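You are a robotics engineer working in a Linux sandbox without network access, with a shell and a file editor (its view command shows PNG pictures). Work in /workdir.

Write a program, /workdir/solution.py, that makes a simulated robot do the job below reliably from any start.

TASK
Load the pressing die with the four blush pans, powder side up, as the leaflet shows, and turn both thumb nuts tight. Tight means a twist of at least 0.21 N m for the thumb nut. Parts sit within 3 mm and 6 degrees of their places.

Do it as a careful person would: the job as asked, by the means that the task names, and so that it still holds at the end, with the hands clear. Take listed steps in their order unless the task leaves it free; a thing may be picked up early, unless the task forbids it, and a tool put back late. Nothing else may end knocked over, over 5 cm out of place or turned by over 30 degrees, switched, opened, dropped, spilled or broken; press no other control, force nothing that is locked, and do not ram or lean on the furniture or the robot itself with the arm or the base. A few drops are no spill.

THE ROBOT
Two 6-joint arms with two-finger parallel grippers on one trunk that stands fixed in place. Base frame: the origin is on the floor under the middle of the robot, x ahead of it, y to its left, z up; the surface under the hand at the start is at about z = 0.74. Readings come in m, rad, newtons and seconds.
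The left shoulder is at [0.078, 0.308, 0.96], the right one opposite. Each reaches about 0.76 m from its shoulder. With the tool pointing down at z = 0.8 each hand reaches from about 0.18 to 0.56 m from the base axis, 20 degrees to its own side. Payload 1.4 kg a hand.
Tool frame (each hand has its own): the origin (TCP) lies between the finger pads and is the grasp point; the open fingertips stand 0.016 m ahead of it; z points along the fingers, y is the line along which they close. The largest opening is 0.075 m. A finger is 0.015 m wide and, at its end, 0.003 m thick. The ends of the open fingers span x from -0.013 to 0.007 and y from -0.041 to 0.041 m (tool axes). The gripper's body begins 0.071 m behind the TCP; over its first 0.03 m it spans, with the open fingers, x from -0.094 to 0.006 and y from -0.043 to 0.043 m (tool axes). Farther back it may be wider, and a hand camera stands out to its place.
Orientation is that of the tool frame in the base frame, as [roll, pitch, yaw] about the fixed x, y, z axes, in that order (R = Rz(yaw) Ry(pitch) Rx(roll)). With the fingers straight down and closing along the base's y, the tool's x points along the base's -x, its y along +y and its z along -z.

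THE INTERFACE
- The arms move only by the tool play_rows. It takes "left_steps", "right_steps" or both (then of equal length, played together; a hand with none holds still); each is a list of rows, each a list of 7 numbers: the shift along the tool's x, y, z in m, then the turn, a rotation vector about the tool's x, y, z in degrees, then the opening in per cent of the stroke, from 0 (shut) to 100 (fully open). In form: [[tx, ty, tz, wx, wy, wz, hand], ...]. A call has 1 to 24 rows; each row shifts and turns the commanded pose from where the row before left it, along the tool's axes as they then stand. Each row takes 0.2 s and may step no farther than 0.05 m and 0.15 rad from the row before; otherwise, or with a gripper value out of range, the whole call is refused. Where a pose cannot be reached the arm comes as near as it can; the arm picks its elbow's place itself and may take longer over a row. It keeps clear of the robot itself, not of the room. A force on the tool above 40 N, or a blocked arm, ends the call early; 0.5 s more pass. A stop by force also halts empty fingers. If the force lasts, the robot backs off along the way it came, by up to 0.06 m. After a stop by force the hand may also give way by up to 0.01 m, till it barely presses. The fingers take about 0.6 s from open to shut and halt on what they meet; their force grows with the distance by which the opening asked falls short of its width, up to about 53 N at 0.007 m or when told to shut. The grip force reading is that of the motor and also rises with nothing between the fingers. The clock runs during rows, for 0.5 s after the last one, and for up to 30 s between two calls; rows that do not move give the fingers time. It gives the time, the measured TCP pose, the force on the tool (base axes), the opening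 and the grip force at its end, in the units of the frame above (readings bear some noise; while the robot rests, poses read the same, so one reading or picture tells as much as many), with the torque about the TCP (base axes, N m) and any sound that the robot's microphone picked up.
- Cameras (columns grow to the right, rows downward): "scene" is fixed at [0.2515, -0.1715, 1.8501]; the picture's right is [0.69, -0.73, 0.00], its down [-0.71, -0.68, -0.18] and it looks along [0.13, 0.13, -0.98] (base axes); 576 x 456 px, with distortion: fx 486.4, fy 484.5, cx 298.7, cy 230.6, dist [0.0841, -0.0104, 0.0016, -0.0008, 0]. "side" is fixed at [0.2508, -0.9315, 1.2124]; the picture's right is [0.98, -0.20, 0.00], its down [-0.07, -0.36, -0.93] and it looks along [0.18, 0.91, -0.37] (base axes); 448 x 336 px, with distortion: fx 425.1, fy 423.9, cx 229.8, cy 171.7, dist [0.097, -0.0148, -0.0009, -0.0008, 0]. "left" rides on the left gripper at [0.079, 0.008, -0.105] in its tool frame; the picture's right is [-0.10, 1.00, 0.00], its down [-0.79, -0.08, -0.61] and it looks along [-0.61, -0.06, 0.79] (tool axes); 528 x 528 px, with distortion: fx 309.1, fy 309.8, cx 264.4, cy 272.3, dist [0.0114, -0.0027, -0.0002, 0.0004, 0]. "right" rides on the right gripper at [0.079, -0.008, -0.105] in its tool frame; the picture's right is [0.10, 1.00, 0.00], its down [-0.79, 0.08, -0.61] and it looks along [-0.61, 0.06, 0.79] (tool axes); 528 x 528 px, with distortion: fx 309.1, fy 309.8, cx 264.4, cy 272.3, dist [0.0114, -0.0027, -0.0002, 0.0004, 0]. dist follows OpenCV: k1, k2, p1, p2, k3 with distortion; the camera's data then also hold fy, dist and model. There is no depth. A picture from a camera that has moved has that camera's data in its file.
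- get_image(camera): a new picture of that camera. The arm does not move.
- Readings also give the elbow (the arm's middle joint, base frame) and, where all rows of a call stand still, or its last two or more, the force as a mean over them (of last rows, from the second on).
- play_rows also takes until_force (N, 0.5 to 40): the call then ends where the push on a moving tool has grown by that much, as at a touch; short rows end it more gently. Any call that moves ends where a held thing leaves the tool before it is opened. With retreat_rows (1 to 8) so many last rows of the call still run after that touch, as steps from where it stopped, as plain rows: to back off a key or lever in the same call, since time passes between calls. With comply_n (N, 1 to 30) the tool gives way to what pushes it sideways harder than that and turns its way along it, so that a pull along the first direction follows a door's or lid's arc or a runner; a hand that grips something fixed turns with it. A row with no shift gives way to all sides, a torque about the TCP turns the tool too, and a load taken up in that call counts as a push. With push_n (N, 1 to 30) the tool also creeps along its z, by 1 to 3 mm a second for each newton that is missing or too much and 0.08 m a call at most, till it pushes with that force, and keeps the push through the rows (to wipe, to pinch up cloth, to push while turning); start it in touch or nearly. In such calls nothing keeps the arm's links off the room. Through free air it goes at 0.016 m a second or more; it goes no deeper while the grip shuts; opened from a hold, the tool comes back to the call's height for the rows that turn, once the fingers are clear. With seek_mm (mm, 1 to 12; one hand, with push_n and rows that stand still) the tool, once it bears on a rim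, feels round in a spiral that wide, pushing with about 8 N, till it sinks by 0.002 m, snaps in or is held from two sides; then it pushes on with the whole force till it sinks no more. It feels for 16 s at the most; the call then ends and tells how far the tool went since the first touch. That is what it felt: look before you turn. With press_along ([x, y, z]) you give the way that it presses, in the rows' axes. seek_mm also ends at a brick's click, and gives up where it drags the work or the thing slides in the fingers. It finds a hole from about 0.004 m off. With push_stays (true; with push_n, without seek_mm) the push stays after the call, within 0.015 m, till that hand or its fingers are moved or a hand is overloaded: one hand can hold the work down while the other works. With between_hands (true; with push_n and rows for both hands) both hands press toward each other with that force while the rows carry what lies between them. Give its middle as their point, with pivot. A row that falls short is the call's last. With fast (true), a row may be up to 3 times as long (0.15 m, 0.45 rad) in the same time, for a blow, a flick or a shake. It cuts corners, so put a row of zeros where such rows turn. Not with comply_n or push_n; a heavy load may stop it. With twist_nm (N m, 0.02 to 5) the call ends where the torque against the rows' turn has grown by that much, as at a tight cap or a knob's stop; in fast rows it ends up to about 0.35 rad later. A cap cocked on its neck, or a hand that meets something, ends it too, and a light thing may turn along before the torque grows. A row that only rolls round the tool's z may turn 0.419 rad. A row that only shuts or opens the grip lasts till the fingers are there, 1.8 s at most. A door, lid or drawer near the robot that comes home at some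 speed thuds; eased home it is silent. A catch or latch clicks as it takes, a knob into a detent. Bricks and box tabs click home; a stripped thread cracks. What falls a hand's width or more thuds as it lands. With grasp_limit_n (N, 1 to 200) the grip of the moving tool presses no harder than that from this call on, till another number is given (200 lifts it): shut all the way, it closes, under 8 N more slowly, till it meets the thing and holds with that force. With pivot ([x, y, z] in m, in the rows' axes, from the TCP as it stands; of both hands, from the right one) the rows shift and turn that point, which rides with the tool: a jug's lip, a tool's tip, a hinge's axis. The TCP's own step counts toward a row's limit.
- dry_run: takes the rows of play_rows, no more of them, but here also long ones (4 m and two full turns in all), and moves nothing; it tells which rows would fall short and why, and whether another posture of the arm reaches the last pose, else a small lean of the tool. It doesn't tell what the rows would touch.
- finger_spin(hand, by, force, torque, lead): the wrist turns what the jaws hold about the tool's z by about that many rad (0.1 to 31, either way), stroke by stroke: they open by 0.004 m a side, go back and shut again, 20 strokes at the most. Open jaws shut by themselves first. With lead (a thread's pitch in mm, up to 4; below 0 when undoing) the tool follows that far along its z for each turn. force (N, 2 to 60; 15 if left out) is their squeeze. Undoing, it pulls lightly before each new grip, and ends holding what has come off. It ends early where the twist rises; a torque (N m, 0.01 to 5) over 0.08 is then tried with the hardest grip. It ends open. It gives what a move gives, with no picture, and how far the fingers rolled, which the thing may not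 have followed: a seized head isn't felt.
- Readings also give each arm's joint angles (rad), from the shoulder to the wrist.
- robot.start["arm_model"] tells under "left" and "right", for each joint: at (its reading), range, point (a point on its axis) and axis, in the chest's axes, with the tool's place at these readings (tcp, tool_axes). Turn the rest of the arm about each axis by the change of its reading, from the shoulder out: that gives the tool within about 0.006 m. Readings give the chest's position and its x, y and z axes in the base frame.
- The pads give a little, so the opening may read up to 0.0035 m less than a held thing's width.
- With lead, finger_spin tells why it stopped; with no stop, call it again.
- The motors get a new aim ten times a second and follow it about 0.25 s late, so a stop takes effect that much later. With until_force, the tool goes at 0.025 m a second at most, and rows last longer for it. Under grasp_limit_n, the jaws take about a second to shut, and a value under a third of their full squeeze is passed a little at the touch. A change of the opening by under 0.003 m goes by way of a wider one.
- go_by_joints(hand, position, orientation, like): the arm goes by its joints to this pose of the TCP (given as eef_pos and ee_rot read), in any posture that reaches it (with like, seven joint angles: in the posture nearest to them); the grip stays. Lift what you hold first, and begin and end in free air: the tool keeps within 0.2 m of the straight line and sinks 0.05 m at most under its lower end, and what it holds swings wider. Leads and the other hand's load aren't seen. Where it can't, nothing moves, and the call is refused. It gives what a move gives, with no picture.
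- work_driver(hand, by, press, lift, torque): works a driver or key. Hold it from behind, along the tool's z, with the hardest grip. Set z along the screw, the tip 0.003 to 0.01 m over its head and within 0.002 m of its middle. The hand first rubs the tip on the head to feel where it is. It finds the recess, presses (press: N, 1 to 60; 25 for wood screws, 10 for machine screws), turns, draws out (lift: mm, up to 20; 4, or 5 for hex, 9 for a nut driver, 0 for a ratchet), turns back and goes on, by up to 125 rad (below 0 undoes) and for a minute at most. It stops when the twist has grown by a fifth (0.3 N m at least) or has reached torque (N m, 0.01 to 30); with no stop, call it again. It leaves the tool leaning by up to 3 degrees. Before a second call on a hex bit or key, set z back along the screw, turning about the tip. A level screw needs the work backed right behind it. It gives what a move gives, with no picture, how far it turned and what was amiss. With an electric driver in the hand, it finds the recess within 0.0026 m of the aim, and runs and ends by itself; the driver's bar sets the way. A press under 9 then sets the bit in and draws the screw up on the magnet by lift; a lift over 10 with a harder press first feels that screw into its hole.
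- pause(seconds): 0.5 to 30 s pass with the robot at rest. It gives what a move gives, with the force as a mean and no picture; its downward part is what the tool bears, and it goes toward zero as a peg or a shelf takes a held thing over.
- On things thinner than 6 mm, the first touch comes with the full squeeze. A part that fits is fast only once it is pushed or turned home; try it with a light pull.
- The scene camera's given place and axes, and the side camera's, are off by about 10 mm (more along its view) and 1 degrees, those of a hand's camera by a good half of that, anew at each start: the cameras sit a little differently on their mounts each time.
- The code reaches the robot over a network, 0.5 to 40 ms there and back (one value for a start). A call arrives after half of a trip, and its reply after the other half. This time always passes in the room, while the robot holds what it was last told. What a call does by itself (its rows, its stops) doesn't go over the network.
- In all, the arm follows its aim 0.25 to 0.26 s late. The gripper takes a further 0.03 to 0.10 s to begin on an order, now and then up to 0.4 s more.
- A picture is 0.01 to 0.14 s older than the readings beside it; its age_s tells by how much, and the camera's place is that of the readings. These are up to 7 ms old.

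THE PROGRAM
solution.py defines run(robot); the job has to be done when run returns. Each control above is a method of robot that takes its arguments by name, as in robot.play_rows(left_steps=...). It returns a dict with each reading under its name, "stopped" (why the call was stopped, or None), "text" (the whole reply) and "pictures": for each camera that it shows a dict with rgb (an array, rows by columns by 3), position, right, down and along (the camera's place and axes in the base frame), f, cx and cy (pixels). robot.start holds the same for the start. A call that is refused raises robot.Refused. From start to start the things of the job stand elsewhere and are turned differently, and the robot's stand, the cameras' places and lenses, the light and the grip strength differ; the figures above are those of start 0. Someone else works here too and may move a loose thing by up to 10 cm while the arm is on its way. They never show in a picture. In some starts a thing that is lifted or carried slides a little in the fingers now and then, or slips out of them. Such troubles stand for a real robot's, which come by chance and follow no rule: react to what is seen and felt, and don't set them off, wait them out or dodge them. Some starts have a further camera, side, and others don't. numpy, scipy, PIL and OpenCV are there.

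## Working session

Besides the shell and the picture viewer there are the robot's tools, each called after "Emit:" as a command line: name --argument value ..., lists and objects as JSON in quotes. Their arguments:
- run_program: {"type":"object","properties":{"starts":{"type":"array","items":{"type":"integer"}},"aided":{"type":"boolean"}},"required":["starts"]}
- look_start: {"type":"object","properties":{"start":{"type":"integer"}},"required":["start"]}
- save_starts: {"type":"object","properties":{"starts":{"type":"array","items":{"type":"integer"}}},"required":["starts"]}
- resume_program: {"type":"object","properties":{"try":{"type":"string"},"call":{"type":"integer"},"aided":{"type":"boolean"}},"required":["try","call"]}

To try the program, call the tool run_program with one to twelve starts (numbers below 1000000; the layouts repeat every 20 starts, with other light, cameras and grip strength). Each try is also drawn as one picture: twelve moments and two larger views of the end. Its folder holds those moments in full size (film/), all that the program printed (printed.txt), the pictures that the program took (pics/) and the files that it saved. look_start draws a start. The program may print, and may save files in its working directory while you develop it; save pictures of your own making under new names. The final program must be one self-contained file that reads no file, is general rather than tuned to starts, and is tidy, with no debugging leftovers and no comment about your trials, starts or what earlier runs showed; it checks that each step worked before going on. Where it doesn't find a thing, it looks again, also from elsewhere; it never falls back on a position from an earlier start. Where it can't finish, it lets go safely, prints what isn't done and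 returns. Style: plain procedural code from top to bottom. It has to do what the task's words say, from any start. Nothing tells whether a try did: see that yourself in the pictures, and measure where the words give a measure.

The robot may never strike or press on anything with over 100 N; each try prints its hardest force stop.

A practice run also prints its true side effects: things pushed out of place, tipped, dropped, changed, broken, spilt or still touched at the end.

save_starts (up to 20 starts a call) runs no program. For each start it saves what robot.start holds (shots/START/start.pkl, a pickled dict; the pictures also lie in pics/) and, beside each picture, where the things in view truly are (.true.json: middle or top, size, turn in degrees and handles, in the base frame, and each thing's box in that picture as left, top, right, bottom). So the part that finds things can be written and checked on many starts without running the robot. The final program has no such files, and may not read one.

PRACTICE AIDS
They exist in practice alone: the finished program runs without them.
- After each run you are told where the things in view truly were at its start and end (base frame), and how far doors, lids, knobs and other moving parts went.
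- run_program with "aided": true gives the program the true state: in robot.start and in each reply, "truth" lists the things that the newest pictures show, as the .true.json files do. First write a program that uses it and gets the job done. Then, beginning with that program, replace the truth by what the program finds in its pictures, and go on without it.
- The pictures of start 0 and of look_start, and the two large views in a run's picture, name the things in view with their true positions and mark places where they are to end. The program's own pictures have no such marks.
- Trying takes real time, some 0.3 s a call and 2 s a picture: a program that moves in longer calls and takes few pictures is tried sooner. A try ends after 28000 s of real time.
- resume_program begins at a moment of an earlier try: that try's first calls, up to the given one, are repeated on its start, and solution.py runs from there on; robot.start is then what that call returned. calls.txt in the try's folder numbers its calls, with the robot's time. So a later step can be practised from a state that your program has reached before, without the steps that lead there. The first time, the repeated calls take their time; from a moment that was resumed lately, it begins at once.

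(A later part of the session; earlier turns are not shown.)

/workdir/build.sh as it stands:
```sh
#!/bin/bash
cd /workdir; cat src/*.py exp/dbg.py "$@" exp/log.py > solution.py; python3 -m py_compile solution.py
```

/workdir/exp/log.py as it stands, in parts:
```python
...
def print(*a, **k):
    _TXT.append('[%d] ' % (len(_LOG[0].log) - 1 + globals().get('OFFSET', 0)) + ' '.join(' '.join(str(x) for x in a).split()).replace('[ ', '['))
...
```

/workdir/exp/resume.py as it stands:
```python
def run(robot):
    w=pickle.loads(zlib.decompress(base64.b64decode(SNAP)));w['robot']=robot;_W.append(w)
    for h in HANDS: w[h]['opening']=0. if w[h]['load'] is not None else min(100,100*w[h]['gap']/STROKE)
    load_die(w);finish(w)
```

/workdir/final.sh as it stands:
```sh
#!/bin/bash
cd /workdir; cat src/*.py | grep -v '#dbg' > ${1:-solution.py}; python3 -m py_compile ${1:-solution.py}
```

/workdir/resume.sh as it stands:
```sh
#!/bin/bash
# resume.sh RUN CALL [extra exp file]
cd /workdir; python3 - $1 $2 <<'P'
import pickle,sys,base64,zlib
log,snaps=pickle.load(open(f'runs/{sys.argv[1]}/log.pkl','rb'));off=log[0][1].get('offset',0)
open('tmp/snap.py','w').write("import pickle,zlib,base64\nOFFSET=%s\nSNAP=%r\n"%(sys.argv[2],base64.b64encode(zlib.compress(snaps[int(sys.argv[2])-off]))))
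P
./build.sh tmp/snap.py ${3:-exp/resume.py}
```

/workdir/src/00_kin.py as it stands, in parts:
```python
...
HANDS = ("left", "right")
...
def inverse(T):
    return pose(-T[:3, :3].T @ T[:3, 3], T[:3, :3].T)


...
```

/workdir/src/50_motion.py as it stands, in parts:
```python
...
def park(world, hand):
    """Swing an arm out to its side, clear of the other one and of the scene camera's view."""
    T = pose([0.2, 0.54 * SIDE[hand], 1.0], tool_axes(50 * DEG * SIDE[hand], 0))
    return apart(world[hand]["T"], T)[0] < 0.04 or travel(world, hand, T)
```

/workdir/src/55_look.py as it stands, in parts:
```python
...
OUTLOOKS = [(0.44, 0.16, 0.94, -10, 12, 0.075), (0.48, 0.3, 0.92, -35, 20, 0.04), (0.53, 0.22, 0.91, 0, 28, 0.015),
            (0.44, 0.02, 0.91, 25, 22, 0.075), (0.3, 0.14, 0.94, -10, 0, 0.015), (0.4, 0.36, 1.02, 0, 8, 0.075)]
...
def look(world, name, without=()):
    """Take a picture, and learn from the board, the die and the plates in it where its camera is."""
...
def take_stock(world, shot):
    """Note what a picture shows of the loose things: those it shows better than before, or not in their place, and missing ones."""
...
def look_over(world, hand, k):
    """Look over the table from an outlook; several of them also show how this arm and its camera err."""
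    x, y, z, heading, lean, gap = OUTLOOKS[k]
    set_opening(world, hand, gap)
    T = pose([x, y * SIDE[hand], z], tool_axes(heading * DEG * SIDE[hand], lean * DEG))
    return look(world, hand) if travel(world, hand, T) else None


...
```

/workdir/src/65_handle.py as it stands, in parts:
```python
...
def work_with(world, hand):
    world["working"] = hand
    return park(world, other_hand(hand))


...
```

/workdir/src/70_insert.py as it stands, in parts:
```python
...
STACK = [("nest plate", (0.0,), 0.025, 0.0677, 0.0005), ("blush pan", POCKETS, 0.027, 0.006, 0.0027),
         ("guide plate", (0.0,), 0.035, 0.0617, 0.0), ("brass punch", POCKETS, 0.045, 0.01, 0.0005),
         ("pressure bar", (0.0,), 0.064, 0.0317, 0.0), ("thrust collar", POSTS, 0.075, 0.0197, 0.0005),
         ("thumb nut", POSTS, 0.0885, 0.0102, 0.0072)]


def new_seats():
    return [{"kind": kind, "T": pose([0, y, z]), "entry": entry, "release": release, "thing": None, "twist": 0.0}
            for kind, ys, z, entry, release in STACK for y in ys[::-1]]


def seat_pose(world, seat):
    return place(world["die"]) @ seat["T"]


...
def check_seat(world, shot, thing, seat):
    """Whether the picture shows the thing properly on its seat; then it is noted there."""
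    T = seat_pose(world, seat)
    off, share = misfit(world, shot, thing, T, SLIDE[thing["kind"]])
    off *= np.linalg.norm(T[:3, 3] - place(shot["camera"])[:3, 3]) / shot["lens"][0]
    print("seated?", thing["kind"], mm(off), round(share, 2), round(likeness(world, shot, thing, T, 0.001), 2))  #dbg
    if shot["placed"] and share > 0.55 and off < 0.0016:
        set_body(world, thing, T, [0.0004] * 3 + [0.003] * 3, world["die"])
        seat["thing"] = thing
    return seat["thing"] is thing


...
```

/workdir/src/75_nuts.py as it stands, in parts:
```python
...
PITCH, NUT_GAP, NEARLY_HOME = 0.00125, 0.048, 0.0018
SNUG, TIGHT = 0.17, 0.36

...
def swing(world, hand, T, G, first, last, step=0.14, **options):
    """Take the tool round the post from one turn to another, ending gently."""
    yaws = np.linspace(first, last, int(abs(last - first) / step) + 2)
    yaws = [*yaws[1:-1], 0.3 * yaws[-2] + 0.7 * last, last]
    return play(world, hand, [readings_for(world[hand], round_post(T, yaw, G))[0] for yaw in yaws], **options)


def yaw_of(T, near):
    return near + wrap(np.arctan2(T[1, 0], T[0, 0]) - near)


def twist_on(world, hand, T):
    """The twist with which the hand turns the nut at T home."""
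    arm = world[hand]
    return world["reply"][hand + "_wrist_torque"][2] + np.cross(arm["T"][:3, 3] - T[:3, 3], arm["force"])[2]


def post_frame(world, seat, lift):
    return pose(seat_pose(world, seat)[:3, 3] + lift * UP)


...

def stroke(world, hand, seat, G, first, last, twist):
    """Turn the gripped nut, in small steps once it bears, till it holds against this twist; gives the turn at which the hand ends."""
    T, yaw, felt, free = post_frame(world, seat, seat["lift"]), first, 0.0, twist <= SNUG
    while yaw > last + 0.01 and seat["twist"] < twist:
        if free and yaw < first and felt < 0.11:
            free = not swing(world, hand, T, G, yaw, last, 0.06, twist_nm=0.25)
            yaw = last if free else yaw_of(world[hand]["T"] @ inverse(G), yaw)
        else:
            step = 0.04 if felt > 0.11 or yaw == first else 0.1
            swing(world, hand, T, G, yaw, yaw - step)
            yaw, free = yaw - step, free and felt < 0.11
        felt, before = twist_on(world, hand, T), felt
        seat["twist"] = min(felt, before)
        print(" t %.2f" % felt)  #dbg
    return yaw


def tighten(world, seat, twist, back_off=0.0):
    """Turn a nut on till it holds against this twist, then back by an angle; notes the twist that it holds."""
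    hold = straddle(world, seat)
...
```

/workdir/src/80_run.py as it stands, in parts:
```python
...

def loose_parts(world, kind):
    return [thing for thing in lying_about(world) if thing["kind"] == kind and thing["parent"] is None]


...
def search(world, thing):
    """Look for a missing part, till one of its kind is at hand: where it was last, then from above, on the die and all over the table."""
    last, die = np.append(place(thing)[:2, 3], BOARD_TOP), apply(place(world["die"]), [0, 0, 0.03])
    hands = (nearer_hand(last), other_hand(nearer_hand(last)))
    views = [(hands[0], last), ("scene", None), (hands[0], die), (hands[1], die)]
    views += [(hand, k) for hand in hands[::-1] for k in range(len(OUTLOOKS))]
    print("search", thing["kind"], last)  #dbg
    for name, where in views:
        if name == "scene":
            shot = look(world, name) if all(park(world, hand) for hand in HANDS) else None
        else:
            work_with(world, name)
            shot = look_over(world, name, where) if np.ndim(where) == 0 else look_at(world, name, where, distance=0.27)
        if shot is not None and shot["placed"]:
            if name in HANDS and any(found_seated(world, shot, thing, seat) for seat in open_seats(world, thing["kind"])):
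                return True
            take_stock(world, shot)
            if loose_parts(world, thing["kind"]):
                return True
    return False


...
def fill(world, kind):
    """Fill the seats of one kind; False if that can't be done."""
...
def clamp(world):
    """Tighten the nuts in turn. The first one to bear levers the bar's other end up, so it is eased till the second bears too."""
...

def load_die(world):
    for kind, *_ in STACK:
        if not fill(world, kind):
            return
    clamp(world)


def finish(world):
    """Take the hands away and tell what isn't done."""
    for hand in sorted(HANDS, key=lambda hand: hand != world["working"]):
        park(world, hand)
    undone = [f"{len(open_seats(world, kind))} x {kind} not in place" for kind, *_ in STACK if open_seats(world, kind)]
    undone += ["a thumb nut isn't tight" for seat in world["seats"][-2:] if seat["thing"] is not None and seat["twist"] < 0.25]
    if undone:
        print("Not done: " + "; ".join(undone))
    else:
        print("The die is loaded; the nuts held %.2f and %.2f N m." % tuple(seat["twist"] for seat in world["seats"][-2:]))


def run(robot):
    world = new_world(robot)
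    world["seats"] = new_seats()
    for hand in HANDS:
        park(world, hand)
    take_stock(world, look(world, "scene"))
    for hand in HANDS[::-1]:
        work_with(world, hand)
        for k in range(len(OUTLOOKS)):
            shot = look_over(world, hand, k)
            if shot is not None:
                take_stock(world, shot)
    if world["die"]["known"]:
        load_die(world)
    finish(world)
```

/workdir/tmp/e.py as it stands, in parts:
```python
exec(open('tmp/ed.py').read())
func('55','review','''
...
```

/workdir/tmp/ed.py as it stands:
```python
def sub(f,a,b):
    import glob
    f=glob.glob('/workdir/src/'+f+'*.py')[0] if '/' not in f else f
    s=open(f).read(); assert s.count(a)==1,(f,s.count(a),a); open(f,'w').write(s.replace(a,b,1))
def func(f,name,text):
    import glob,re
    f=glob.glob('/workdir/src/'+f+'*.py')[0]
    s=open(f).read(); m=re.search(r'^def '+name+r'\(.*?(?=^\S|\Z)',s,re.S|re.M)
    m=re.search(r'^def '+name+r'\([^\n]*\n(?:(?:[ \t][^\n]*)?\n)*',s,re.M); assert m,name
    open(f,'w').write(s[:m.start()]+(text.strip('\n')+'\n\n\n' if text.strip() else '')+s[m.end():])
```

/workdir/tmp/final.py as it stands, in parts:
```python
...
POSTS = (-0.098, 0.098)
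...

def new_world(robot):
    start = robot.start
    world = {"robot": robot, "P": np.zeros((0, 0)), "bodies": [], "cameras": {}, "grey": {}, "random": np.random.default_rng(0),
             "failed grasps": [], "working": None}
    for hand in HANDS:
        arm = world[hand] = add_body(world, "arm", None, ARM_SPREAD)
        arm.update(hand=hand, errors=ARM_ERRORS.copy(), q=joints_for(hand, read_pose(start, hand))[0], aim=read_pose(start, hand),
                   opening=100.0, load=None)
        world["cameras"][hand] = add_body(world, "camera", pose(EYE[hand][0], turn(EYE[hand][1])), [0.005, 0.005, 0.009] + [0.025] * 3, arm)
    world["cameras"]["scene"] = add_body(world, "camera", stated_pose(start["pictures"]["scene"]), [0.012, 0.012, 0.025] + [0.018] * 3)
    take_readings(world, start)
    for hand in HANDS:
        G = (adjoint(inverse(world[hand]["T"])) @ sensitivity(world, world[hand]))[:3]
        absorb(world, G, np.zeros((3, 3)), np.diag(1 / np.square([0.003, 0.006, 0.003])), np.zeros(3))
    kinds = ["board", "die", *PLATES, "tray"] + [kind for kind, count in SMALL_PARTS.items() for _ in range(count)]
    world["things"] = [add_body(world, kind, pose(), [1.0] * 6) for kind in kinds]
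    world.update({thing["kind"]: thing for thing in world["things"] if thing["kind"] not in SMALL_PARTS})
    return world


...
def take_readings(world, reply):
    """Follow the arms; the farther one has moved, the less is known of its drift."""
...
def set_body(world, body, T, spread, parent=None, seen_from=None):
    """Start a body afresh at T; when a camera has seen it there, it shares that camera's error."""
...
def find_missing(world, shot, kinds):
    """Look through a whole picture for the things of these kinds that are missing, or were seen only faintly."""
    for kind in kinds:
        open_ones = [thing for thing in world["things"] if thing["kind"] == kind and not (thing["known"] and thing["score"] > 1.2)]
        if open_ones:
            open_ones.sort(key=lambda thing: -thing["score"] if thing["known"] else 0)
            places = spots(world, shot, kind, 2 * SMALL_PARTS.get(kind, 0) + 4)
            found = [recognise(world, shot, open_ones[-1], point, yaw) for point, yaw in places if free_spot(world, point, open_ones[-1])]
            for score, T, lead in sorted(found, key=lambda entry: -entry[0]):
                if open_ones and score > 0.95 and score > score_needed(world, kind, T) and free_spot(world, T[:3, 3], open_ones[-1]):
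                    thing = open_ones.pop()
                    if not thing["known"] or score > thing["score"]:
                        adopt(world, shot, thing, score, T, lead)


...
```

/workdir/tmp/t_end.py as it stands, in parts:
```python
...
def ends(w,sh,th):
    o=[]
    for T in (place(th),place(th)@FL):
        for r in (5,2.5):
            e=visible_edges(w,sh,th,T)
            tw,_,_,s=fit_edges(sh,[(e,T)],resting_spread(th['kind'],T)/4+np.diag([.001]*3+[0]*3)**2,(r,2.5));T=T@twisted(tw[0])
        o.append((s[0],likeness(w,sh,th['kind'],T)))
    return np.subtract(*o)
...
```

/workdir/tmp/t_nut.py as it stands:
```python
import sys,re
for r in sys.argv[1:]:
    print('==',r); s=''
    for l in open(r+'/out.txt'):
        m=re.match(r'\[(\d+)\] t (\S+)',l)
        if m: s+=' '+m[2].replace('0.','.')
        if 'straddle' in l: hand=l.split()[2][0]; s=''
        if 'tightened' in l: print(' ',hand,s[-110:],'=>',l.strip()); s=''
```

```bash
cd /workdir && cp -r src tmp/src_bak33 && python3 - <<'E'
exec(open('tmp/ed.py').read())
sub('75','SNUG, TIGHT = 0.17, 0.36','SNUG, TIGHT = 0.17, 0.42')
func('75','stroke','''def stroke(world, hand, seat, G, first, last, twist):
    """Turn the gripped nut, in small steps once it bears, till it holds against this twist; gives the turn at which the hand ends."""
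    T, yaw, felt, free, bears = post_frame(world, seat, seat["lift"]), first, 0.0, twist <= SNUG, True
    while yaw > last + 0.01 and seat["twist"] < twist:
        if free and not bears:
            stopped = swing(world, hand, T, G, yaw, last, 0.06, twist_nm=0.25)
            yaw = yaw_of(world[hand]["T"] @ inverse(G), yaw) if stopped else last
        else:
            step = 0.04 if bears else 0.1
            stopped = swing(world, hand, T, G, yaw, yaw - step)
            yaw -= step
        # The joints' friction blurs a single reading, so it takes two in a row, or one that is plainly higher.
        felt, before = twist_on(world, hand, T), felt
        seat["twist"] = max(min(felt, before), felt - 0.3)
        bears = stopped or felt > 0.11
        free = free and not bears
        print(" t %.2f" % felt)  #dbg
    return yaw
''')
func('80','load_die','''def load_die(world):
    """Look over the table, then fill the seats in their order and clamp the stack; False if a seat stays open."""
    if not (survey(world) and all(fill(world, kind) for kind, *_ in STACK)):
        return False
    clamp(world)
    return True
''')
sub('80','def loose_parts(world, kind):','''def park_both(world):
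    return all([park(world, hand) for hand in sorted(HANDS, key=lambda hand: hand != world["working"])])


def survey(world):
    """Look over the table with every camera; False if the die isn't found."""
    park_both(world)
    take_stock(world, look(world, "scene"))
    for hand in HANDS[::-1]:
        work_with(world, hand)
        for k in range(len(OUTLOOKS)):
            shot = look_over(world, hand, k)
            if shot is not None:
                take_stock(world, shot)
    return world["die"]["known"]


def afresh(old):
    """Forget all that was measured, in case some of it was wrong; only what sits on the die is kept."""
    park_both(old)
    world = new_world(old["robot"], old["seats"])
    take_readings(world, old["reply"])
    for hand in HANDS:
        world[hand].update(aim=old[hand]["aim"], opening=old[hand]["opening"])
    for seat in world["seats"]:
        if seat["thing"] is not None:
            seat["thing"] = next(thing for thing in world["things"] if thing["kind"] == seat["kind"] and not thing["known"])
            set_body(world, seat["thing"], seat_pose(world, seat), SEATED, world["die"])
    return world


def loose_parts(world, kind):''')
sub('80','''shot = look(world, name) if all(park(world, hand) for hand in HANDS) else None''','''shot = look(world, name) if park_both(world) else None''')
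sub('80','''    for hand in sorted(HANDS, key=lambda hand: hand != world["working"]):
        park(world, hand)
    undone''','''    park_both(world)
    undone''')
func('80','run','''def run(robot):
    world = new_world(robot, new_seats())
    if not load_die(world):
        world = afresh(world)
        load_die(world)
    finish(world)
''')
sub('70','''set_body(world, thing, T, [0.0004] * 3 + [0.003] * 3, world["die"])''','''set_body(world, thing, T, SEATED, world["die"])''')
sub('70','''         ("thumb nut", POSTS, 0.0885, 0.0102, 0.0072)]
''','''         ("thumb nut", POSTS, 0.0885, 0.0102, 0.0072)]
SEATED = [0.0004] * 3 + [0.003] * 3
''')
sub('30','def new_world(robot):','def new_world(robot, seats):')
sub('30','''"failed grasps": [], "working": None}''','''"seats": seats, "failed grasps": [], "working": None}''')
E
tail -30 src/80_run.py; grep -n "new_world" *.py tmp/*.py exp/*.py | grep -v '^solution' | cut -c1-170
```

```text
            tighten(world, seat, TIGHT)


def load_die(world):
    """Look over the table, then fill the seats in their order and clamp the stack; False if a seat stays open."""
    if not (survey(world) and all(fill(world, kind) for kind, *_ in STACK)):
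        return False
    clamp(world)
    return True


def finish(world):
    """Take the hands away and tell what isn't done."""
    park_both(world)
    undone = [f"{len(open_seats(world, kind))} x {kind} not in place" for kind, *_ in STACK if open_seats(world, kind)]
    undone += ["a thumb nut isn't tight" for seat in world["seats"][-2:] if seat["thing"] is not None and seat["twist"] < 0.25]
    if undone:
        print("Not done: " + "; ".join(undone))
    else:
        print("The die is loaded; the nuts held %.2f and %.2f N m." % tuple(seat["twist"] for seat in world["seats"][-2:]))


def run(robot):
    world = new_world(robot, new_seats())
    if not load_die(world):
        world = afresh(world)
        load_die(world)
    finish(world)


tmp/final.py:463:def new_world(robot):
tmp/final.py:2269:    world = new_world(robot)
tmp/t_b2.py:16:    w=new_world(Fake(st));take_readings(w,rep);sh=new_shot(w,'scene',p)
tmp/t_board.py:6:        w=new_world(Fake(st));take_readings(w,rep);w['random']=np.random.default_rng(seed);sh=new_shot(w,'scene',p)
tmp/t_scene.py:5:    st=start_of(i);t0=time.time();w=new_world(Fake(st));sh=new_shot(w,'scene',st['pictures']['scene'])
tmp/t_survey.py:15:    st=dict(log[0][2]);r=R(st);t0=time.time();w=new_world(r);ims=[];pl=''
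exp/e5.py:2:    w=new_world(robot)
exp/e6.py:2:    w=new_world(robot)
exp/e7.py:2:    w=new_world(robot)
exp/e8.py:2:    w=new_world(robot);h='right';arm=w[h]
exp/e9.py:3:    world=new_world(robot); rng=np.random.default_rng(1); out=[]
exp/log.py:21:_run = run; _print = print; _TXT = []; _new_world = new_world
exp/log.py:22:def new_world(robot):
exp/log.py:23:    _W.append(_new_world(robot)); return _W[0]
exp/stretch.py:2:    world = new_world(robot); world["seats"] = new_seats()
```

```bash
cd /workdir && python3 - <<'E'
exec(open('tmp/ed.py').read())
sub('30','def new_world(robot, seats):','def new_world(robot):')
sub('30','''"seats": seats,''','''"seats": new_seats(),''')
sub('80','''    world = new_world(old["robot"], old["seats"])
''','''    world = dict(new_world(old["robot"]), seats=old["seats"])
''')
sub('80','new_world(robot, new_seats())','new_world(robot)')
sub('80','''    world = dict(new_world(old["robot"]), seats=old["seats"])
''','''    world = new_world(old["robot"])
    world["seats"] = old["seats"]
''')
s=open('exp/log.py').read().replace('_W[0]','_W[-1]');open('exp/log.py','w').write(s)
open('exp/resume_fresh.py','w').write(open('exp/resume.py').read().replace('load_die(w);','w=afresh(w);load_die(w);'))
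s=open('exp/resume.py').read().replace('load_die(w);finish(w)','all(fill(w,k) for k,*_ in STACK) and clamp(w);finish(w)');open('exp/resume.py','w').write(s)
E
grep -n "seated?" runs/032_start122/out.txt | head -20
```

```text
78:[69] seated? nest plate 0.6 0.72 1.31
94:[88] seated? blush pan 0.9 1.0 1.42
113:[109] seated? blush pan 1.2 0.87 1.38
131:[131] seated? blush pan 0.9 0.97 1.38
148:[151] seated? blush pan 0.6 0.85 1.28
174:[186] seated? guide plate 0.7 0.95 1.3
199:[214] seated? brass punch 0.7 0.85 1.1
227:[244] seated? brass punch 0.5 0.83 1.11
243:[265] seated? brass punch 0.7 0.93 0.8
275:[314] seated? brass punch 0.7 0.9 1.07
303:[345] seated? pressure bar 1.0 0.68 1.17
323:[370] seated? thrust collar 0.7 0.76 1.18
341:[391] seated? thrust collar 0.8 0.79 0.98
```

```bash
cd /workdir && ./resume.sh 032_start122 345 exp/resume_fresh.py
```

```text
(no output)
```

Emit:
resume_program --try "032_start122" --call 345

```text
start 122: the program ran to its end; ended at 539 s after 2 calls; force stops 0; side effects: none; picture: runs/033_start122/film.png
truly, at the start (base frame, m): nest plate middle [0.55, 0.352, 0.763], turned 0.0 degrees; guide plate middle [0.55, 0.268, 0.767], turned 0.0 degrees; pressure bar middle [0.65, 0.09, 0.766], turned -90.0 degrees; blush pan middle [0.752, -0.216, 0.745], turned 113.0 degrees; brass punch middle [0.65, -0.207, 0.765], turned 180.0 degrees; blush pan middle [0.346, 0.041, 0.745], turned 113.0 degrees; brass punch middle [0.433, -0.196, 0.765], turned -147.0 degrees; blush pan middle [0.312, -0.043, 0.745], turned -14.0 degrees; brass punch middle [0.425, -0.089, 0.765], turned -112.0 degrees; blush pan middle [0.612, -0.103, 0.757], turned 45.0 degrees; brass punch middle [0.515, -0.246, 0.756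], turned 1.0 degrees; thrust collar middle [0.238, 0.024, 0.745], turned -7.0 degrees; thrust collar middle [0.33, 0.14, 0.745], turned 43.0 degrees; thumb nut middle [0.414, 0.031, 0.76], turned 57.0 degrees; thumb nut middle [0.375, 0.268, 0.748], turned -169.0 degrees; die base middle [0.545, 0.09, 0.797], turned -90.0 degrees
truly, at the end (base frame, m): nest plate middle [0.545, 0.09, 0.777], turned -90.0 degrees; guide plate middle [0.545, 0.09, 0.787], turned -90.0 degrees; pressure bar middle [0.546, 0.09, 0.816], turned -90.0 degrees; blush pan middle [0.545, 0.027, 0.779], turned 172.0 degrees; brass punch middle [0.545, 0.068, 0.797], turned -140.0 degrees; blush pan middle [0.545, 0.153, 0.779], turned -156.0 degrees; brass punch middle [0.546, 0.11, 0.797], turned -157.0 degrees; blush pan middle [0.545, 0.111, 0.779], turned 14.0 degrees; brass punch middle [0.545, 0.152, 0.797], turned -52.0 degrees; blush pan middle [0.546, 0.069, 0.779], turned 65.0 degrees; brass punch middle [0.545, 0.027, 0.797], turned -147.0 degrees; thrust collar middle [0.238, 0.024, 0.745], turned -7.0 degrees; thrust collar middle [0.33, 0.14, 0.745], turned 43.0 degrees; thumb nut middle [0.414, 0.031, 0.76], turned 57.0 degrees; thumb nut middle [0.375, 0.268, 0.748], turned -169.0 degrees; pink face cloth middle [0.256, -0.615, 0.761], its own corners [[0.233, -0.526, 0.743], [0.288, -0.619, 0.743], [0.258, -0.723, 0.743], [0.162, -0.572, 0.743]], 33% lying open
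^^^
  File "solution.py", line 472, in new_world
    world["cameras"]["scene"] = add_body(world, "camera", stated_pose(start["pictures"]["scene"]), [0.012, 0.012, 0.025] + [0.018] * 3)
                                                                      ~~~~~~~~~~~~~~~~~^^^^^^^^^
KeyError: 'scene'
 cpu 0
```

```bash
cd /workdir && python3 - <<'E'
import pickle,numpy as np
log,_=pickle.load(open('runs/032_start122/log.pkl','rb'));st=log[0][2]
def cl(v): return v.tolist() if isinstance(v,np.ndarray) else v
d={k:cl(v) for k,v in st.items() if k.startswith(('left_','right_'))}
d['pictures']={'scene':{k:cl(v) for k,v in st['pictures']['scene'].items() if k!='rgb'}}
s=open('exp/resume_fresh.py').read().replace('w=afresh(w)','robot.start=%r;w=afresh(w)'%d)
open('tmp/resume_fresh.py','w').write(s)
E
./resume.sh 032_start122 345 tmp/resume_fresh.py
```

```text
(no output)
```

Emit:
resume_program --try "032_start122" --call 345

```text
start 122: the program ran to its end; ended at 1465 s after 401 calls; force stops 0; side effects: none; picture: runs/034_start122/film.png
truly, at the start (base frame, m): nest plate middle [0.55, 0.352, 0.763], turned 0.0 degrees; guide plate middle [0.55, 0.268, 0.767], turned 0.0 degrees; pressure bar middle [0.65, 0.09, 0.766], turned -90.0 degrees; blush pan middle [0.752, -0.216, 0.745], turned 113.0 degrees; brass punch middle [0.65, -0.207, 0.765], turned 180.0 degrees; blush pan middle [0.346, 0.041, 0.745], turned 113.0 degrees; brass punch middle [0.433, -0.196, 0.765], turned -147.0 degrees; blush pan middle [0.312, -0.043, 0.745], turned -14.0 degrees; brass punch middle [0.425, -0.089, 0.765], turned -112.0 degrees; blush pan middle [0.612, -0.103, 0.757], turned 45.0 degrees; brass punch middle [0.515, -0.246, 0.756], turned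 1.0 degrees; thrust collar middle [0.238, 0.024, 0.745], turned -7.0 degrees; thrust collar middle [0.33, 0.14, 0.745], turned 43.0 degrees; thumb nut middle [0.414, 0.031, 0.76], turned 57.0 degrees; thumb nut middle [0.375, 0.268, 0.748], turned -169.0 degrees; die base middle [0.545, 0.09, 0.797], turned -90.0 degrees
truly, at the end (base frame, m): nest plate middle [0.545, 0.09, 0.777], turned -90.0 degrees; guide plate middle [0.545, 0.09, 0.787], turned -90.0 degrees; pressure bar middle [0.545, 0.09, 0.816], turned -90.0 degrees; brass punch middle [0.545, 0.068, 0.797], turned -140.0 degrees; brass punch middle [0.545, 0.11, 0.797], turned -157.0 degrees; brass punch middle [0.545, 0.152, 0.797], turned -52.0 degrees; brass punch middle [0.544, 0.027, 0.797], turned -147.0 degrees; thrust collar middle [0.546, 0.188, 0.827], turned 63.0 degrees; thumb nut middle [0.545, -0.008, 0.84], turned 113.0 degrees; thumb nut middle [0.545, 0.188, 0.84], turned -128.0 degrees; pink face cloth middle [0.256, -0.615, 0.761], its own corners [[0.233, -0.526, 0.743], [0.288, -0.619, 0.743], [0.258, -0.723, 0.743], [0.162, -0.572, 0.743]], 33% lying open; white guest towel middle [0.446, -0.6, 0.757], its own corners [[0.535, -0.56, 0.744], [0.522, -0.622, 0.743], [0.323, -0.648, 0.743], [0.358, -0.465, 0.743]], 43% lying open; black sock tray middle [0.485, -0.375, 0.757], turned -90.0 degrees; purple spa sock middle [0.358, -0.868, 0.743], its own corners (two of the hem, then the upper outer ends) [[0.219, -0.744, 0.746], [0.313, -0.939, 0.742], [0.537, -0.946, 0.743], [0.534, -0.87, 0.746]], the middle of its top edge [0.338, -0.845, 0.742], 100% lying open
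[746] The die is loaded; the nuts held 0.65 and 0.45 N m. cpu 163
```

```bash
cd /workdir && python3 tmp/t_nut.py runs/034* && head -60 runs/034_start122/out.txt | cut -c1-150
```

```text
== runs/034_start122
  r  .04 .00 -.00 .08 -.01 .04 -.00 .07 .07 .05 .13 .11 .19 .16 .14 .16 .25 .21 => [672] tightened 0.21 0.0
  l  .05 .04 .05 .08 .10 .02 .53 => [703] tightened 0.23 0.6
  r  .23 .34 .32 .35 .43 .43 => [719] tightened 0.43 0.3
  l  .65 .92 => [730] tightened 0.65 0.4
  r  .75 => [741] tightened 0.45 0.3
[348] found tray 1.33 [496. -382. 757.] [-0. 0. 1.]
[348] found thumb nut 1.57 [383. 267. 748.] [-0. 0. 1.]
[348] found thumb nut 1.47 [423. 28. 761.] [-0. 0. 1.]
[348] found thrust collar 1.31 [337. 137. 745.] [-0. 0. 1.]
[348] found thrust collar 1.28 [245. 20. 745.] [-0. 0. 1.]
[350] look right doubt 34.3 [('boa', 0.95), ('die', 0.86), ('nes', 0.99), ('gui', 0.96), ('pre', 0.95)]
[350] review thumb nut 1.7 [414.8 33.3 760.6] [-0. -0. 1.] 0.25
[350] realign 33 > 21 [5.2 25. -2.4 5.2 -93.2 -29.9]
[352] look right doubt 5.6 [('boa', 0.95), ('die', 0.72), ('nes', 0.99), ('gui', 0.98), ('pre', 0.98)]
[352] realign 36 > 25 [-0.7 16.5 0.9 8.5 16.1 6.6]
[352] realign 31 > 22 [-0.5 -1.3 0.5 28.4 25.4 18.7]
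[352] realign 33 > 23 [-1.5 19.8 1.7 6.2 -17.1 6.6]
[354] look right doubt 4.2 [('boa', 1.0), ('die', 0.61), ('nes', None), ('gui', None), ('pre', None)]
[356] look right doubt 4.4 [('boa', 0.97), ('die', 0.81), ('nes', 0.9), ('gui', 0.83), ('pre', 0.92)]
[356] realign 37 > 25 [-16. 1.7 9.1 21.9 -254.3 23.8]
[356] realign 38 > 19 [-15.7 23.8 8.9 16.2 -248.1 18.1]
[356] realign 37 > 21 [-19.9 -19.8 11.9 -50.7 -234.9 -56.9]
[358] look right doubt 3.9 [('boa', 0.88), ('die', 0.88), ('nes', 0.99), ('gui', 0.9), ('pre', 0.96)]
[358] review thrust collar 1.42 [237.4 28.1 745. ] [-0. -0. 1.] 0.0
[358] review thrust collar 1.16 [330.3 144.2 744.9] [0. 0. 1.] 0.0
[358] found thrust collar 1.55 [237. 28. 745.] [-0. -0. 1.]
[360] look right doubt 4.2 [('boa', 0.93), ('die', 0.72), ('nes', 0.98), ('gui', 0.95), ('pre', None)]
[363] look left doubt 21.2 [('boa', 0.99), ('die', 0.7), ('nes', 0.93), ('gui', 0.87), ('pre', 0.91)]
[363] realign 57 > 46 [4.5 -13.9 -45.8 17.8 57.6 -13.1]
[363] realign 79 > 66 [-0.7 -18.2 0.9 -32.7 -35.3 -29.3]
[363] realign 79 > 64 [2.6 23. -2.3 -60.5 -49.2 -54. ]
[363] found pressure bar 1.4 [550. 93. 813.] [-0.04 0.03 1. ]
[365] look left doubt 4.2 [('boa', 0.98), ('die', 0.72), ('nes', 0.98), ('gui', 0.93), ('pre', 0.86)]
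[367] look left doubt 3.3 [('boa', 1.0), ('die', 0.71), ('nes', 0.79), ('gui', 0.82), ('pre', 0.87)]
[369] look left doubt 3.7 [('boa', 1.0), ('die', 0.77), ('nes', 0.99), ('gui', 0.86), ('pre', 0.91)]
[369] review thumb nut 1.57 [414.7 33.1 760.6] [-0. -0. 1.] 0.25
[369] realign 70 > 52 [1.5 3.3 -2.9 -1.2 44.7 -0.6]
[369] realign 83 > 73 [4. 21.7 -3.3 -8.2 -17.7 -8.6]
[369] realign 60 > 51 [3.4 3. -5.3 23.3 56.1 25.1]
[371] look left doubt 3.3 [('boa', 0.95), ('die', 0.7), ('nes', 0.91), ('gui', 0.99), ('pre', 0.93)]
[371] review thumb nut 1.81 [375.9 270.5 748.4] [-0. 0. 1.] 0.25
[373] look left doubt 3.6 [('boa', 0.92), ('die', 0.78), ('nes', 0.99), ('gui', 0.93), ('pre', 0.89)]
[373] pick thrust collar left [0.238 0.027 0.745] h-87 l18 b0 cost 2.0
[375] look left doubt 4.2 [('boa', 0.89), ('die', None), ('nes', None), ('gui', None), ('pre', None)]
[375] review thrust collar 1.67 [238.4 23.7 745.2] [0. 0. 1.] 0.0
[375] review thrust collar 1.58 [238.4 23.8 745.2] [0. 0. 1.] 0.0
[377] look left doubt 3.3 [('boa', 0.82), ('die', None), ('nes', None), ('gui', None), ('pre', None)]
[382] gripped gap 18.4 of 20.0 off [-0.1 -0.5 0.5] [-0.19 0.61 0.12]
[385] look left doubt 3.2 [('boa', 0.91), ('die', None), ('nes', None), ('gui', None), ('pre', None)]
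[385] load off 1.8 share 0.67 0.6826187877420049 [-0.8 0.1 -0.1 -0.1 12.3 -0.5] gap 18.4
[387] look left doubt 2.9 [('boa', 1.0), ('die', 0.69), ('nes', 0.92), ('gui', 0.9), ('pre', 0.87)]
[387] load off 0.1 share 0.74 0.7442949466785532 [-0.1 -0. 0. -1.2 2.4 0.4] gap 18.4
[389] look left doubt 1.6 [('boa', 1.0), ('die', 0.69), ('nes', 0.95), ('gui', 0.89), ('pre', 0.88)]
[389] load off 0.2 share 0.65 0.6515176513775859 [0.1 -0. -0.1 -1.6 -1.1 0.5] gap 18.4
[389] line [-0.6 -1.4 24.9] 0.0
[391] look left doubt 1.5 [('boa', 1.0), ('die', 0.69), ('nes', 0.96), ('gui', 0.92), ('pre', 0.91)]
[391] load off 0.1 share 0.66 0.6471077498338763 [0.1 -0. -0.2 -0.9 -0.7 0.3] gap 18.4
[391] line [0.1 -0.5 23.7] 0.0
[392] low 0 0 [-0.8 1.1 14.8] lag [-0.8 1. -0.9] [1. 0. 0.]
[393] low 0 0 [-1.2 0.5 10.4] lag [-1.2 0.5 -0.4] [0. 0. 0.]
[394] low 0 0 [-0.3 1.7 3.3] lag [-0.3 1.7 -0.1] [1. 0. -0.]
[396] look left doubt 1.7 [('boa', 1.0), ('die', 0.69), ('nes', 0.95), ('gui', 0.87), ('pre', 0.93)]
[396] load off 0.1 share 0.80 0.8058486074179794 [-0. 0. 0. -0.5 1.3 0.2] gap 18.4
[396] low 0 1 [-0.5 1.4 1. ] lag [-0.3 1.8 2.2] [-1. 0. 2.]
[400] look left doubt 1.8 [('boa', 1.0), ('die', 0.7), ('nes', 0.92), ('gui', 0.93), ('pre', 0.94)]
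```

```bash
cd /workdir && python3 - <<'E'
exec(open('tmp/ed.py').read())
sub('45','''        open_ones = [thing for thing in world["things"] if thing["kind"] == kind and not (thing["known"] and thing["score"] > 1.2)]
''','''        open_ones = [thing for thing in world["things"] if thing["kind"] == kind
                     and (not thing["known"] or thing["parent"] is None and thing["score"] <= 1.2)]
''')
E
./final.sh tmp/final.py && python3 tmp/unused.py; ./build.sh && rm -rf tmp/src_bak35 && cp -r src tmp/src_bak35; ps aux --sort=-%cpu | head -4 | cut -c1-150
```

```text
unused run
['dist', 'fy', 'cx', 'cy', 'down', 'along', 'position', 'xyz', 'ij', 'refused', 'stopped', 'text', 'left the tool', 'skew', 'The', 'force']
140 0 2348
USER       PID %CPU %MEM    VSZ   RSS TTY      STAT START   TIME COMMAND
root      4353  0.3  0.0      0     0 ?        I    Dec23   2:33 [kdamond.0]
root         1  0.3  0.3  67164 14212 ?        S<Ll Dec23   3:16 /process_api --firecracker-init --addr 0.0.0.0:2024 --max-ws-buffer-size 32768 --bloc
```

Emit:
run_program --starts '[140,143,151,153,154,159]'

```text
start 140: the program ran to its end; ended at 1538 s after 864 calls; force stops 0; side effects: none; picture: runs/035_start140/film.png
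truly, at the start (base frame, m): nest plate middle [0.55, 0.202, 0.763], turned 0.0 degrees; guide plate middle [0.55, 0.118, 0.767], turned 0.0 degrees; pressure bar middle [0.65, -0.06, 0.766], turned -90.0 degrees; blush pan middle [0.317, -0.073, 0.745], turned -164.0 degrees; brass punch middle [0.386, -0.012, 0.753], turned 53.0 degrees; blush pan middle [0.506, -0.334, 0.757], turned -163.0 degrees; brass punch middle [0.449, -0.313, 0.765], turned -162.0 degrees; blush pan middle [0.281, -0.226, 0.745], turned -68.0 degrees; brass punch middle [0.457, -0.065, 0.765], turned 121.0 degrees; blush pan middle [0.293, -0.167, 0.745], turned -76.0 degrees; brass punch middle [0.64, -0.399, 0.756], turned -178.0 degrees; thrust collar middle [0.327, 0.062, 0.745], turned 31.0 degrees; thrust collar middle [0.668, -0.216, 0.757], turned -33.0 degrees; thumb nut middle [0.533, -0.281, 0.76], turned -18.0 degrees; thumb nut middle [0.463, -0.173, 0.76], turned -154.0 degrees; die base middle [0.545, -0.06, 0.797], turned -90.0 degrees
truly, at the end (base frame, m): nest plate middle [0.546, -0.06, 0.777], turned 90.0 degrees; guide plate middle [0.546, -0.059, 0.787], turned -90.0 degrees; pressure bar middle [0.546, -0.06, 0.816], turned -90.0 degrees; blush pan middle [0.546, 0.003, 0.779], turned 175.0 degrees; brass punch middle [0.545, 0.004, 0.797], turned 43.0 degrees; blush pan middle [0.546, -0.122, 0.779], turned 143.0 degrees; brass punch middle [0.546, -0.08, 0.797], turned -111.0 degrees; blush pan middle [0.546, -0.081, 0.779], turned -97.0 degrees; brass punch middle [0.546, -0.038, 0.797], turned 131.0 degrees; blush pan middle [0.546, -0.039, 0.779], turned -83.0 degrees; brass punch middle [0.546, -0.122, 0.797], turned 32.0 degrees; thrust collar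 middle [0.545, 0.038, 0.827], turned 49.0 degrees; thrust collar middle [0.546, -0.158, 0.827], turned -33.0 degrees; thumb nut middle [0.546, -0.158, 0.84], turned 76.0 degrees; thumb nut middle [0.545, 0.038, 0.84], turned -117.0 degrees; pink face cloth middle [0.256, -0.765, 0.761], its own corners [[0.233, -0.676, 0.743], [0.288, -0.769, 0.743], [0.258, -0.873, 0.743], [0.162, -0.722, 0.743]], 33% lying open
[864] The die is loaded; the nuts held 0.58 and 0.61 N m. cpu 177

start 143: the program ran to its end; ended at 1493 s after 817 calls; force stops 0; side effects: none; picture: runs/035_start143/film.png
truly, at the start (base frame, m): nest plate middle [0.55, 0.302, 0.763], turned 0.0 degrees; guide plate middle [0.55, 0.218, 0.767], turned 0.0 degrees; pressure bar middle [0.65, 0.04, 0.766], turned -90.0 degrees; blush pan middle [0.425, 0.055, 0.757], turned -160.0 degrees; brass punch middle [0.45, 0.127, 0.765], turned -72.0 degrees; blush pan middle [0.359, -0.256, 0.745], turned -81.0 degrees; brass punch middle [0.576, -0.305, 0.756], turned 1.0 degrees; blush pan middle [0.513, -0.14, 0.757], turned 90.0 degrees; brass punch middle [0.361, -0.187, 0.753], turned 71.0 degrees; blush pan middle [0.327, 0.104, 0.745], turned -138.0 degrees; brass punch middle [0.672, -0.233, 0.765], turned -103.0 degrees; thrust collar middle [0.573, 0.36, 0.749], turned -7.0 degrees; thrust collar middle [0.469, -0.035, 0.757], turned -15.0 degrees; thumb nut middle [0.468, -0.263, 0.76], turned 92.0 degrees; thumb nut middle [0.634, -0.303, 0.748], turned 135.0 degrees; pink face cloth middle [0.256, -0.665, 0.761], its own corners [[0.233, -0.576, 0.743], [0.288, -0.669, 0.743], [0.258, -0.773, 0.743], [0.162, -0.622, 0.743]], 33% lying open
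truly, at the end (base frame, m): nest plate middle [0.545, 0.041, 0.777], turned 90.0 degrees; guide plate middle [0.545, 0.04, 0.787], turned -90.0 degrees; pressure bar middle [0.545, 0.04, 0.816], turned -90.0 degrees; blush pan middle [0.545, 0.061, 0.779], turned -160.0 degrees; brass punch middle [0.545, 0.102, 0.797], turned -34.0 degrees; blush pan middle [0.545, -0.022, 0.779], turned -60.0 degrees; brass punch middle [0.545, -0.023, 0.797], turned -45.0 degrees; blush pan middle [0.545, 0.02, 0.779], turned 100.0 degrees; brass punch middle [0.545, 0.061, 0.797], turned 61.0 degrees; blush pan middle [0.546, 0.104, 0.779], turned -7.0 degrees; brass punch middle [0.545, 0.019, 0.797], turned -63.0 degrees; thrust collar middle [0.546, 0.138, 0.827], turned 43.0 degrees; thrust collar middle [0.545, -0.057, 0.827], turned -16.0 degrees; thumb nut middle [0.545, 0.138, 0.84], turned -147.0 degrees; thumb nut middle [0.545, -0.058, 0.84], turned -110.0 degrees; pink face cloth middle [0.256, -0.665, 0.761], its own corners [[0.233, -0.576, 0.743], [0.288, -0.669, 0.743], [0.258, -0.773, 0.743], [0.162, -0.622, 0.743]], 33% lying open
[817] The die is loaded; the nuts held 0.64 and 0.65 N m. cpu 168

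start 151: the program ran to its end; ended at 1388 s after 784 calls; force stops 0; side effects: none; picture: runs/035_start151/film.png
truly, at the start (base frame, m): nest plate middle [0.55, 0.252, 0.763], turned 0.0 degrees; guide plate middle [0.55, 0.168, 0.767], turned 0.0 degrees; pressure bar middle [0.65, -0.01, 0.766], turned -90.0 degrees; blush pan middle [0.418, -0.311, 0.757], turned -166.0 degrees; brass punch middle [0.373, -0.116, 0.757], turned 86.0 degrees; blush pan middle [0.311, -0.175, 0.745], turned -137.0 degrees; brass punch middle [0.622, -0.17, 0.765], turned 68.0 degrees; blush pan middle [0.423, -0.039, 0.757], turned -169.0 degrees; brass punch middle [0.602, -0.315, 0.765], turned -3.0 degrees; blush pan middle [0.651, -0.325, 0.754], turned -11.0 degrees; brass punch middle [0.482, -0.171, 0.765], turned 128.0 degrees; thrust collar middle [0.329, -0.066, 0.745], turned -143.0 degrees; thrust collar middle [0.408, -0.183, 0.757], turned 154.0 degrees; thumb nut middle [0.362, -0.238, 0.748], turned -39.0 degrees; thumb nut middle [0.486, -0.343, 0.748], turned 145.0 degrees; die base middle [0.545, -0.01, 0.797], turned -90.0 degrees
truly, at the end (base frame, m): nest plate middle [0.545, -0.01, 0.777], turned 90.0 degrees; guide plate middle [0.545, -0.011, 0.787], turned -90.0 degrees; pressure bar middle [0.545, -0.01, 0.816], turned -90.0 degrees; blush pan middle [0.545, -0.031, 0.779], turned -137.0 degrees; brass punch middle [0.545, 0.052, 0.797], turned 140.0 degrees; blush pan middle [0.545, 0.011, 0.779], turned -156.0 degrees; brass punch middle [0.545, 0.011, 0.797], turned 99.0 degrees; blush pan middle [0.546, 0.053, 0.779], turned -159.0 degrees; brass punch middle [0.545, -0.074, 0.797], turned 26.0 degrees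; blush pan middle [0.545, -0.072, 0.779], turned -12.0 degrees; brass punch middle [0.545, -0.032, 0.797], turned 157.0 degrees; thrust collar middle [0.546, 0.089, 0.827], turned -112.0 degrees; thrust collar middle [0.545, -0.107, 0.826], turned -159.0 degrees; thumb nut middle [0.545, 0.088, 0.84], turned -16.0 degrees; thumb nut middle [0.545, -0.108, 0.84], turned -141.0 degrees; pink face cloth middle [0.256, -0.715, 0.761], its own corners [[0.233, -0.626, 0.743], [0.288, -0.719, 0.743], [0.258, -0.823, 0.743], [0.162, -0.672, 0.743]], 33% lying open
[784] The die is loaded; the nuts held 0.68 and 0.61 N m. cpu 137

start 153: the program ran to its end; ended at 1538 s after 852 calls; force stops 0; side effects: none; picture: runs/035_start153/film.png
truly, at the start (base frame, m): nest plate middle [0.55, 0.302, 0.763], turned 0.0 degrees; guide plate middle [0.55, 0.218, 0.767], turned 0.0 degrees; pressure bar middle [0.65, 0.04, 0.766], turned -90.0 degrees; blush pan middle [0.475, -0.287, 0.745], turned 159.0 degrees; brass punch middle [0.387, -0.048, 0.753], turned 83.0 degrees; blush pan middle [0.667, -0.234, 0.757], turned 113.0 degrees; brass punch middle [0.495, -0.224, 0.765], turned 136.0 degrees; blush pan middle [0.574, -0.28, 0.752], turned -152.0 degrees; brass punch middle [0.389, -0.115, 0.758], turned -143.0 degrees; blush pan middle [0.445, 0.02, 0.757], turned -99.0 degrees; brass punch middle [0.681, -0.291, 0.753], turned 108.0 degrees; thrust collar middle [0.406, 0.249, 0.757], turned 32.0 degrees; thrust collar middle [0.327, 0.072, 0.745], turned -130.0 degrees; thumb nut middle [0.387, 0.078, 0.748], turned 178.0 degrees; thumb nut middle [0.392, 0.139, 0.754], turned 94.0 degrees; pink face cloth middle [0.256, -0.665, 0.761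], its own corners [[0.233, -0.576, 0.743], [0.288, -0.669, 0.743], [0.258, -0.773, 0.743], [0.162, -0.622, 0.743]], 33% lying open
truly, at the end (base frame, m): nest plate middle [0.545, 0.041, 0.777], turned 90.0 degrees; guide plate middle [0.545, 0.041, 0.787], turned -90.0 degrees; pressure bar middle [0.545, 0.04, 0.816], turned -90.0 degrees; blush pan middle [0.545, -0.023, 0.779], turned 140.0 degrees; brass punch middle [0.546, 0.104, 0.797], turned 152.0 degrees; blush pan middle [0.545, 0.062, 0.779], turned 142.0 degrees; brass punch middle [0.545, 0.02, 0.797], turned 166.0 degrees; blush pan middle [0.545, 0.02, 0.779], turned -45.0 degrees; brass punch middle [0.545, 0.062, 0.797], turned -153.0 degrees; blush pan middle [0.545, 0.104, 0.779], turned -31.0 degrees; brass punch middle [0.545, -0.022, 0.797], turned 104.0 degrees; thrust collar middle [0.545, -0.058, 0.827], turned 0.0 degrees; thrust collar middle [0.545, 0.139, 0.827], turned -111.0 degrees; thumb nut middle [0.545, 0.138, 0.84], turned 175.0 degrees; thumb nut middle [0.545, -0.058, 0.84], turned -46.0 degrees; pink face cloth middle [0.256, -0.665, 0.761], its own corners [[0.233, -0.576, 0.743], [0.288, -0.669, 0.743], [0.258, -0.773, 0.743], [0.162, -0.622, 0.743]], 33% lying open
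[852] The die is loaded; the nuts held 0.45 and 0.45 N m. cpu 179

start 154: the program ran to its end; ended at 1367 s after 785 calls; force stops 0; side effects: none; picture: runs/035_start154/film.png
truly, at the start (base frame, m): nest plate middle [0.55, 0.302, 0.763], turned 0.0 degrees; guide plate middle [0.55, 0.218, 0.767], turned 0.0 degrees; pressure bar middle [0.65, 0.04, 0.766], turned -90.0 degrees; blush pan middle [0.463, 0.02, 0.757], turned 176.0 degrees; brass punch middle [0.651, -0.146, 0.765], turned -69.0 degrees; blush pan middle [0.546, -0.277, 0.753], turned 151.0 degrees; brass punch middle [0.43, -0.052, 0.765], turned 156.0 degrees; blush pan middle [0.344, 0.026, 0.745], turned 18.0 degrees; brass punch middle [0.49, -0.26, 0.765], turned -167.0 degrees; blush pan middle [0.568, -0.188, 0.757], turned 80.0 degrees; brass punch middle [0.431, -0.202, 0.765], turned 53.0 degrees; thrust collar middle [0.515, 0.388, 0.745], turned -103.0 degrees; thrust collar middle [0.355, 0.185, 0.745], turned 4.0 degrees; thumb nut middle [0.383, -0.133, 0.748], turned 38.0 degrees; thumb nut middle [0.675, -0.291, 0.748], turned 36.0 degrees; black sock tray middle [0.485, -0.425, 0.757], turned -90.0 degrees
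truly, at the end (base frame, m): nest plate middle [0.546, 0.041, 0.777], turned -90.0 degrees; guide plate middle [0.546, 0.041, 0.787], turned -90.0 degrees; pressure bar middle [0.545, 0.041, 0.816], turned -90.0 degrees; blush pan middle [0.545, 0.062, 0.779], turned 164.0 degrees; brass punch middle [0.546, 0.062, 0.797], turned -37.0 degrees; blush pan middle [0.545, -0.022, 0.779], turned -43.0 degrees; brass punch middle [0.546, 0.104, 0.797], turned -154.0 degrees; blush pan middle [0.545, 0.103, 0.779], turned 81.0 degrees; brass punch middle [0.546, -0.022, 0.797], turned -180.0 degrees; blush pan middle [0.545, 0.02, 0.779], turned 112.0 degrees; brass punch middle [0.546, 0.02, 0.797], turned 82.0 degrees; thrust collar middle [0.546, 0.138, 0.827], turned -122.0 degrees; thrust collar middle [0.545, -0.057, 0.827], turned -26.0 degrees; thumb nut middle [0.545, 0.138, 0.84], turned 44.0 degrees; thumb nut middle [0.545, -0.058, 0.84], turned 113.0 degrees; pink face cloth middle [0.256, -0.665, 0.761], its own corners [[0.233, -0.576, 0.743], [0.288, -0.669, 0.743], [0.258, -0.773, 0.743], [0.162, -0.622, 0.743]], 33% lying open
[785] The die is loaded; the nuts held 0.53 and 0.45 N m. cpu 131

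start 159: the program ran to its end; ended at 1366 s after 742 calls; force stops 0; side effects: none; picture: runs/035_start159/film.png
truly, at the start (base frame, m): nest plate middle [0.55, 0.302, 0.763], turned 0.0 degrees; guide plate middle [0.55, 0.218, 0.767], turned 0.0 degrees; pressure bar middle [0.65, 0.04, 0.766], turned -90.0 degrees; blush pan middle [0.463, -0.242, 0.757], turned -98.0 degrees; brass punch middle [0.537, -0.288, 0.758], turned -145.0 degrees; blush pan middle [0.308, -0.093, 0.745], turned -156.0 degrees; brass punch middle [0.649, -0.257, 0.765], turned 1.0 degrees; blush pan middle [0.416, 0.015, 0.757], turned 81.0 degrees; brass punch middle [0.577, -0.146, 0.765], turned 76.0 degrees; blush pan middle [0.323, 0.11, 0.745], turned 53.0 degrees; brass punch middle [0.519, -0.211, 0.765], turned -43.0 degrees; thrust collar middle [0.39, 0.191, 0.749], turned -89.0 degrees; thrust collar middle [0.407, -0.219, 0.757], turned -29.0 degrees; thumb nut middle [0.352, -0.23, 0.748], turned 162.0 degrees; thumb nut middle [0.455, 0.067, 0.76], turned -46.0 degrees; pink face cloth middle [0.256, -0.665, 0.761], its own corners [[0.233, -0.576, 0.743], [0.288, -0.669, 0.743], [0.258, -0.773, 0.743], [0.162, -0.622, 0.743]], 33% lying open
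truly, at the end (base frame, m): nest plate middle [0.545, 0.041, 0.777], turned 90.0 degrees; guide plate middle [0.546, 0.041, 0.787], turned -90.0 degrees; pressure bar middle [0.546, 0.04, 0.816], turned -90.0 degrees; blush pan middle [0.545, -0.021, 0.779], turned -70.0 degrees; brass punch middle [0.546, -0.023, 0.797], turned -54.0 degrees; blush pan middle [0.546, 0.02, 0.779], turned -145.0 degrees; brass punch middle [0.545, 0.02, 0.797], turned 42.0 degrees; blush pan middle [0.545, 0.062, 0.779], turned 80.0 degrees; brass punch middle [0.545, 0.104, 0.797], turned 98.0 degrees; blush pan middle [0.546, 0.104, 0.779], turned 176.0 degrees; brass punch middle [0.545, 0.062, 0.797], turned -11.0 degrees; thrust collar middle [0.546, 0.138, 0.827], turned 11.0 degrees; thumb nut middle [0.545, -0.057, 0.84], turned -92.0 degrees; thumb nut middle [0.545, 0.139, 0.84], turned 27.0 degrees; pink face cloth middle [0.256, -0.665, 0.761], its own corners [[0.233, -0.576, 0.743], [0.288, -0.669, 0.743], [0.258, -0.773, 0.743], [0.162, -0.622, 0.743]], 33% lying open; white guest towel middle [0.446, -0.65, 0.757], its own corners [[0.535, -0.61, 0.744], [0.522, -0.672, 0.743], [0.323, -0.698, 0.743], [0.358, -0.515, 0.743]], 43% lying open
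[742] The die is loaded; the nuts held 0.52 and 0.65 N m. cpu 146
```

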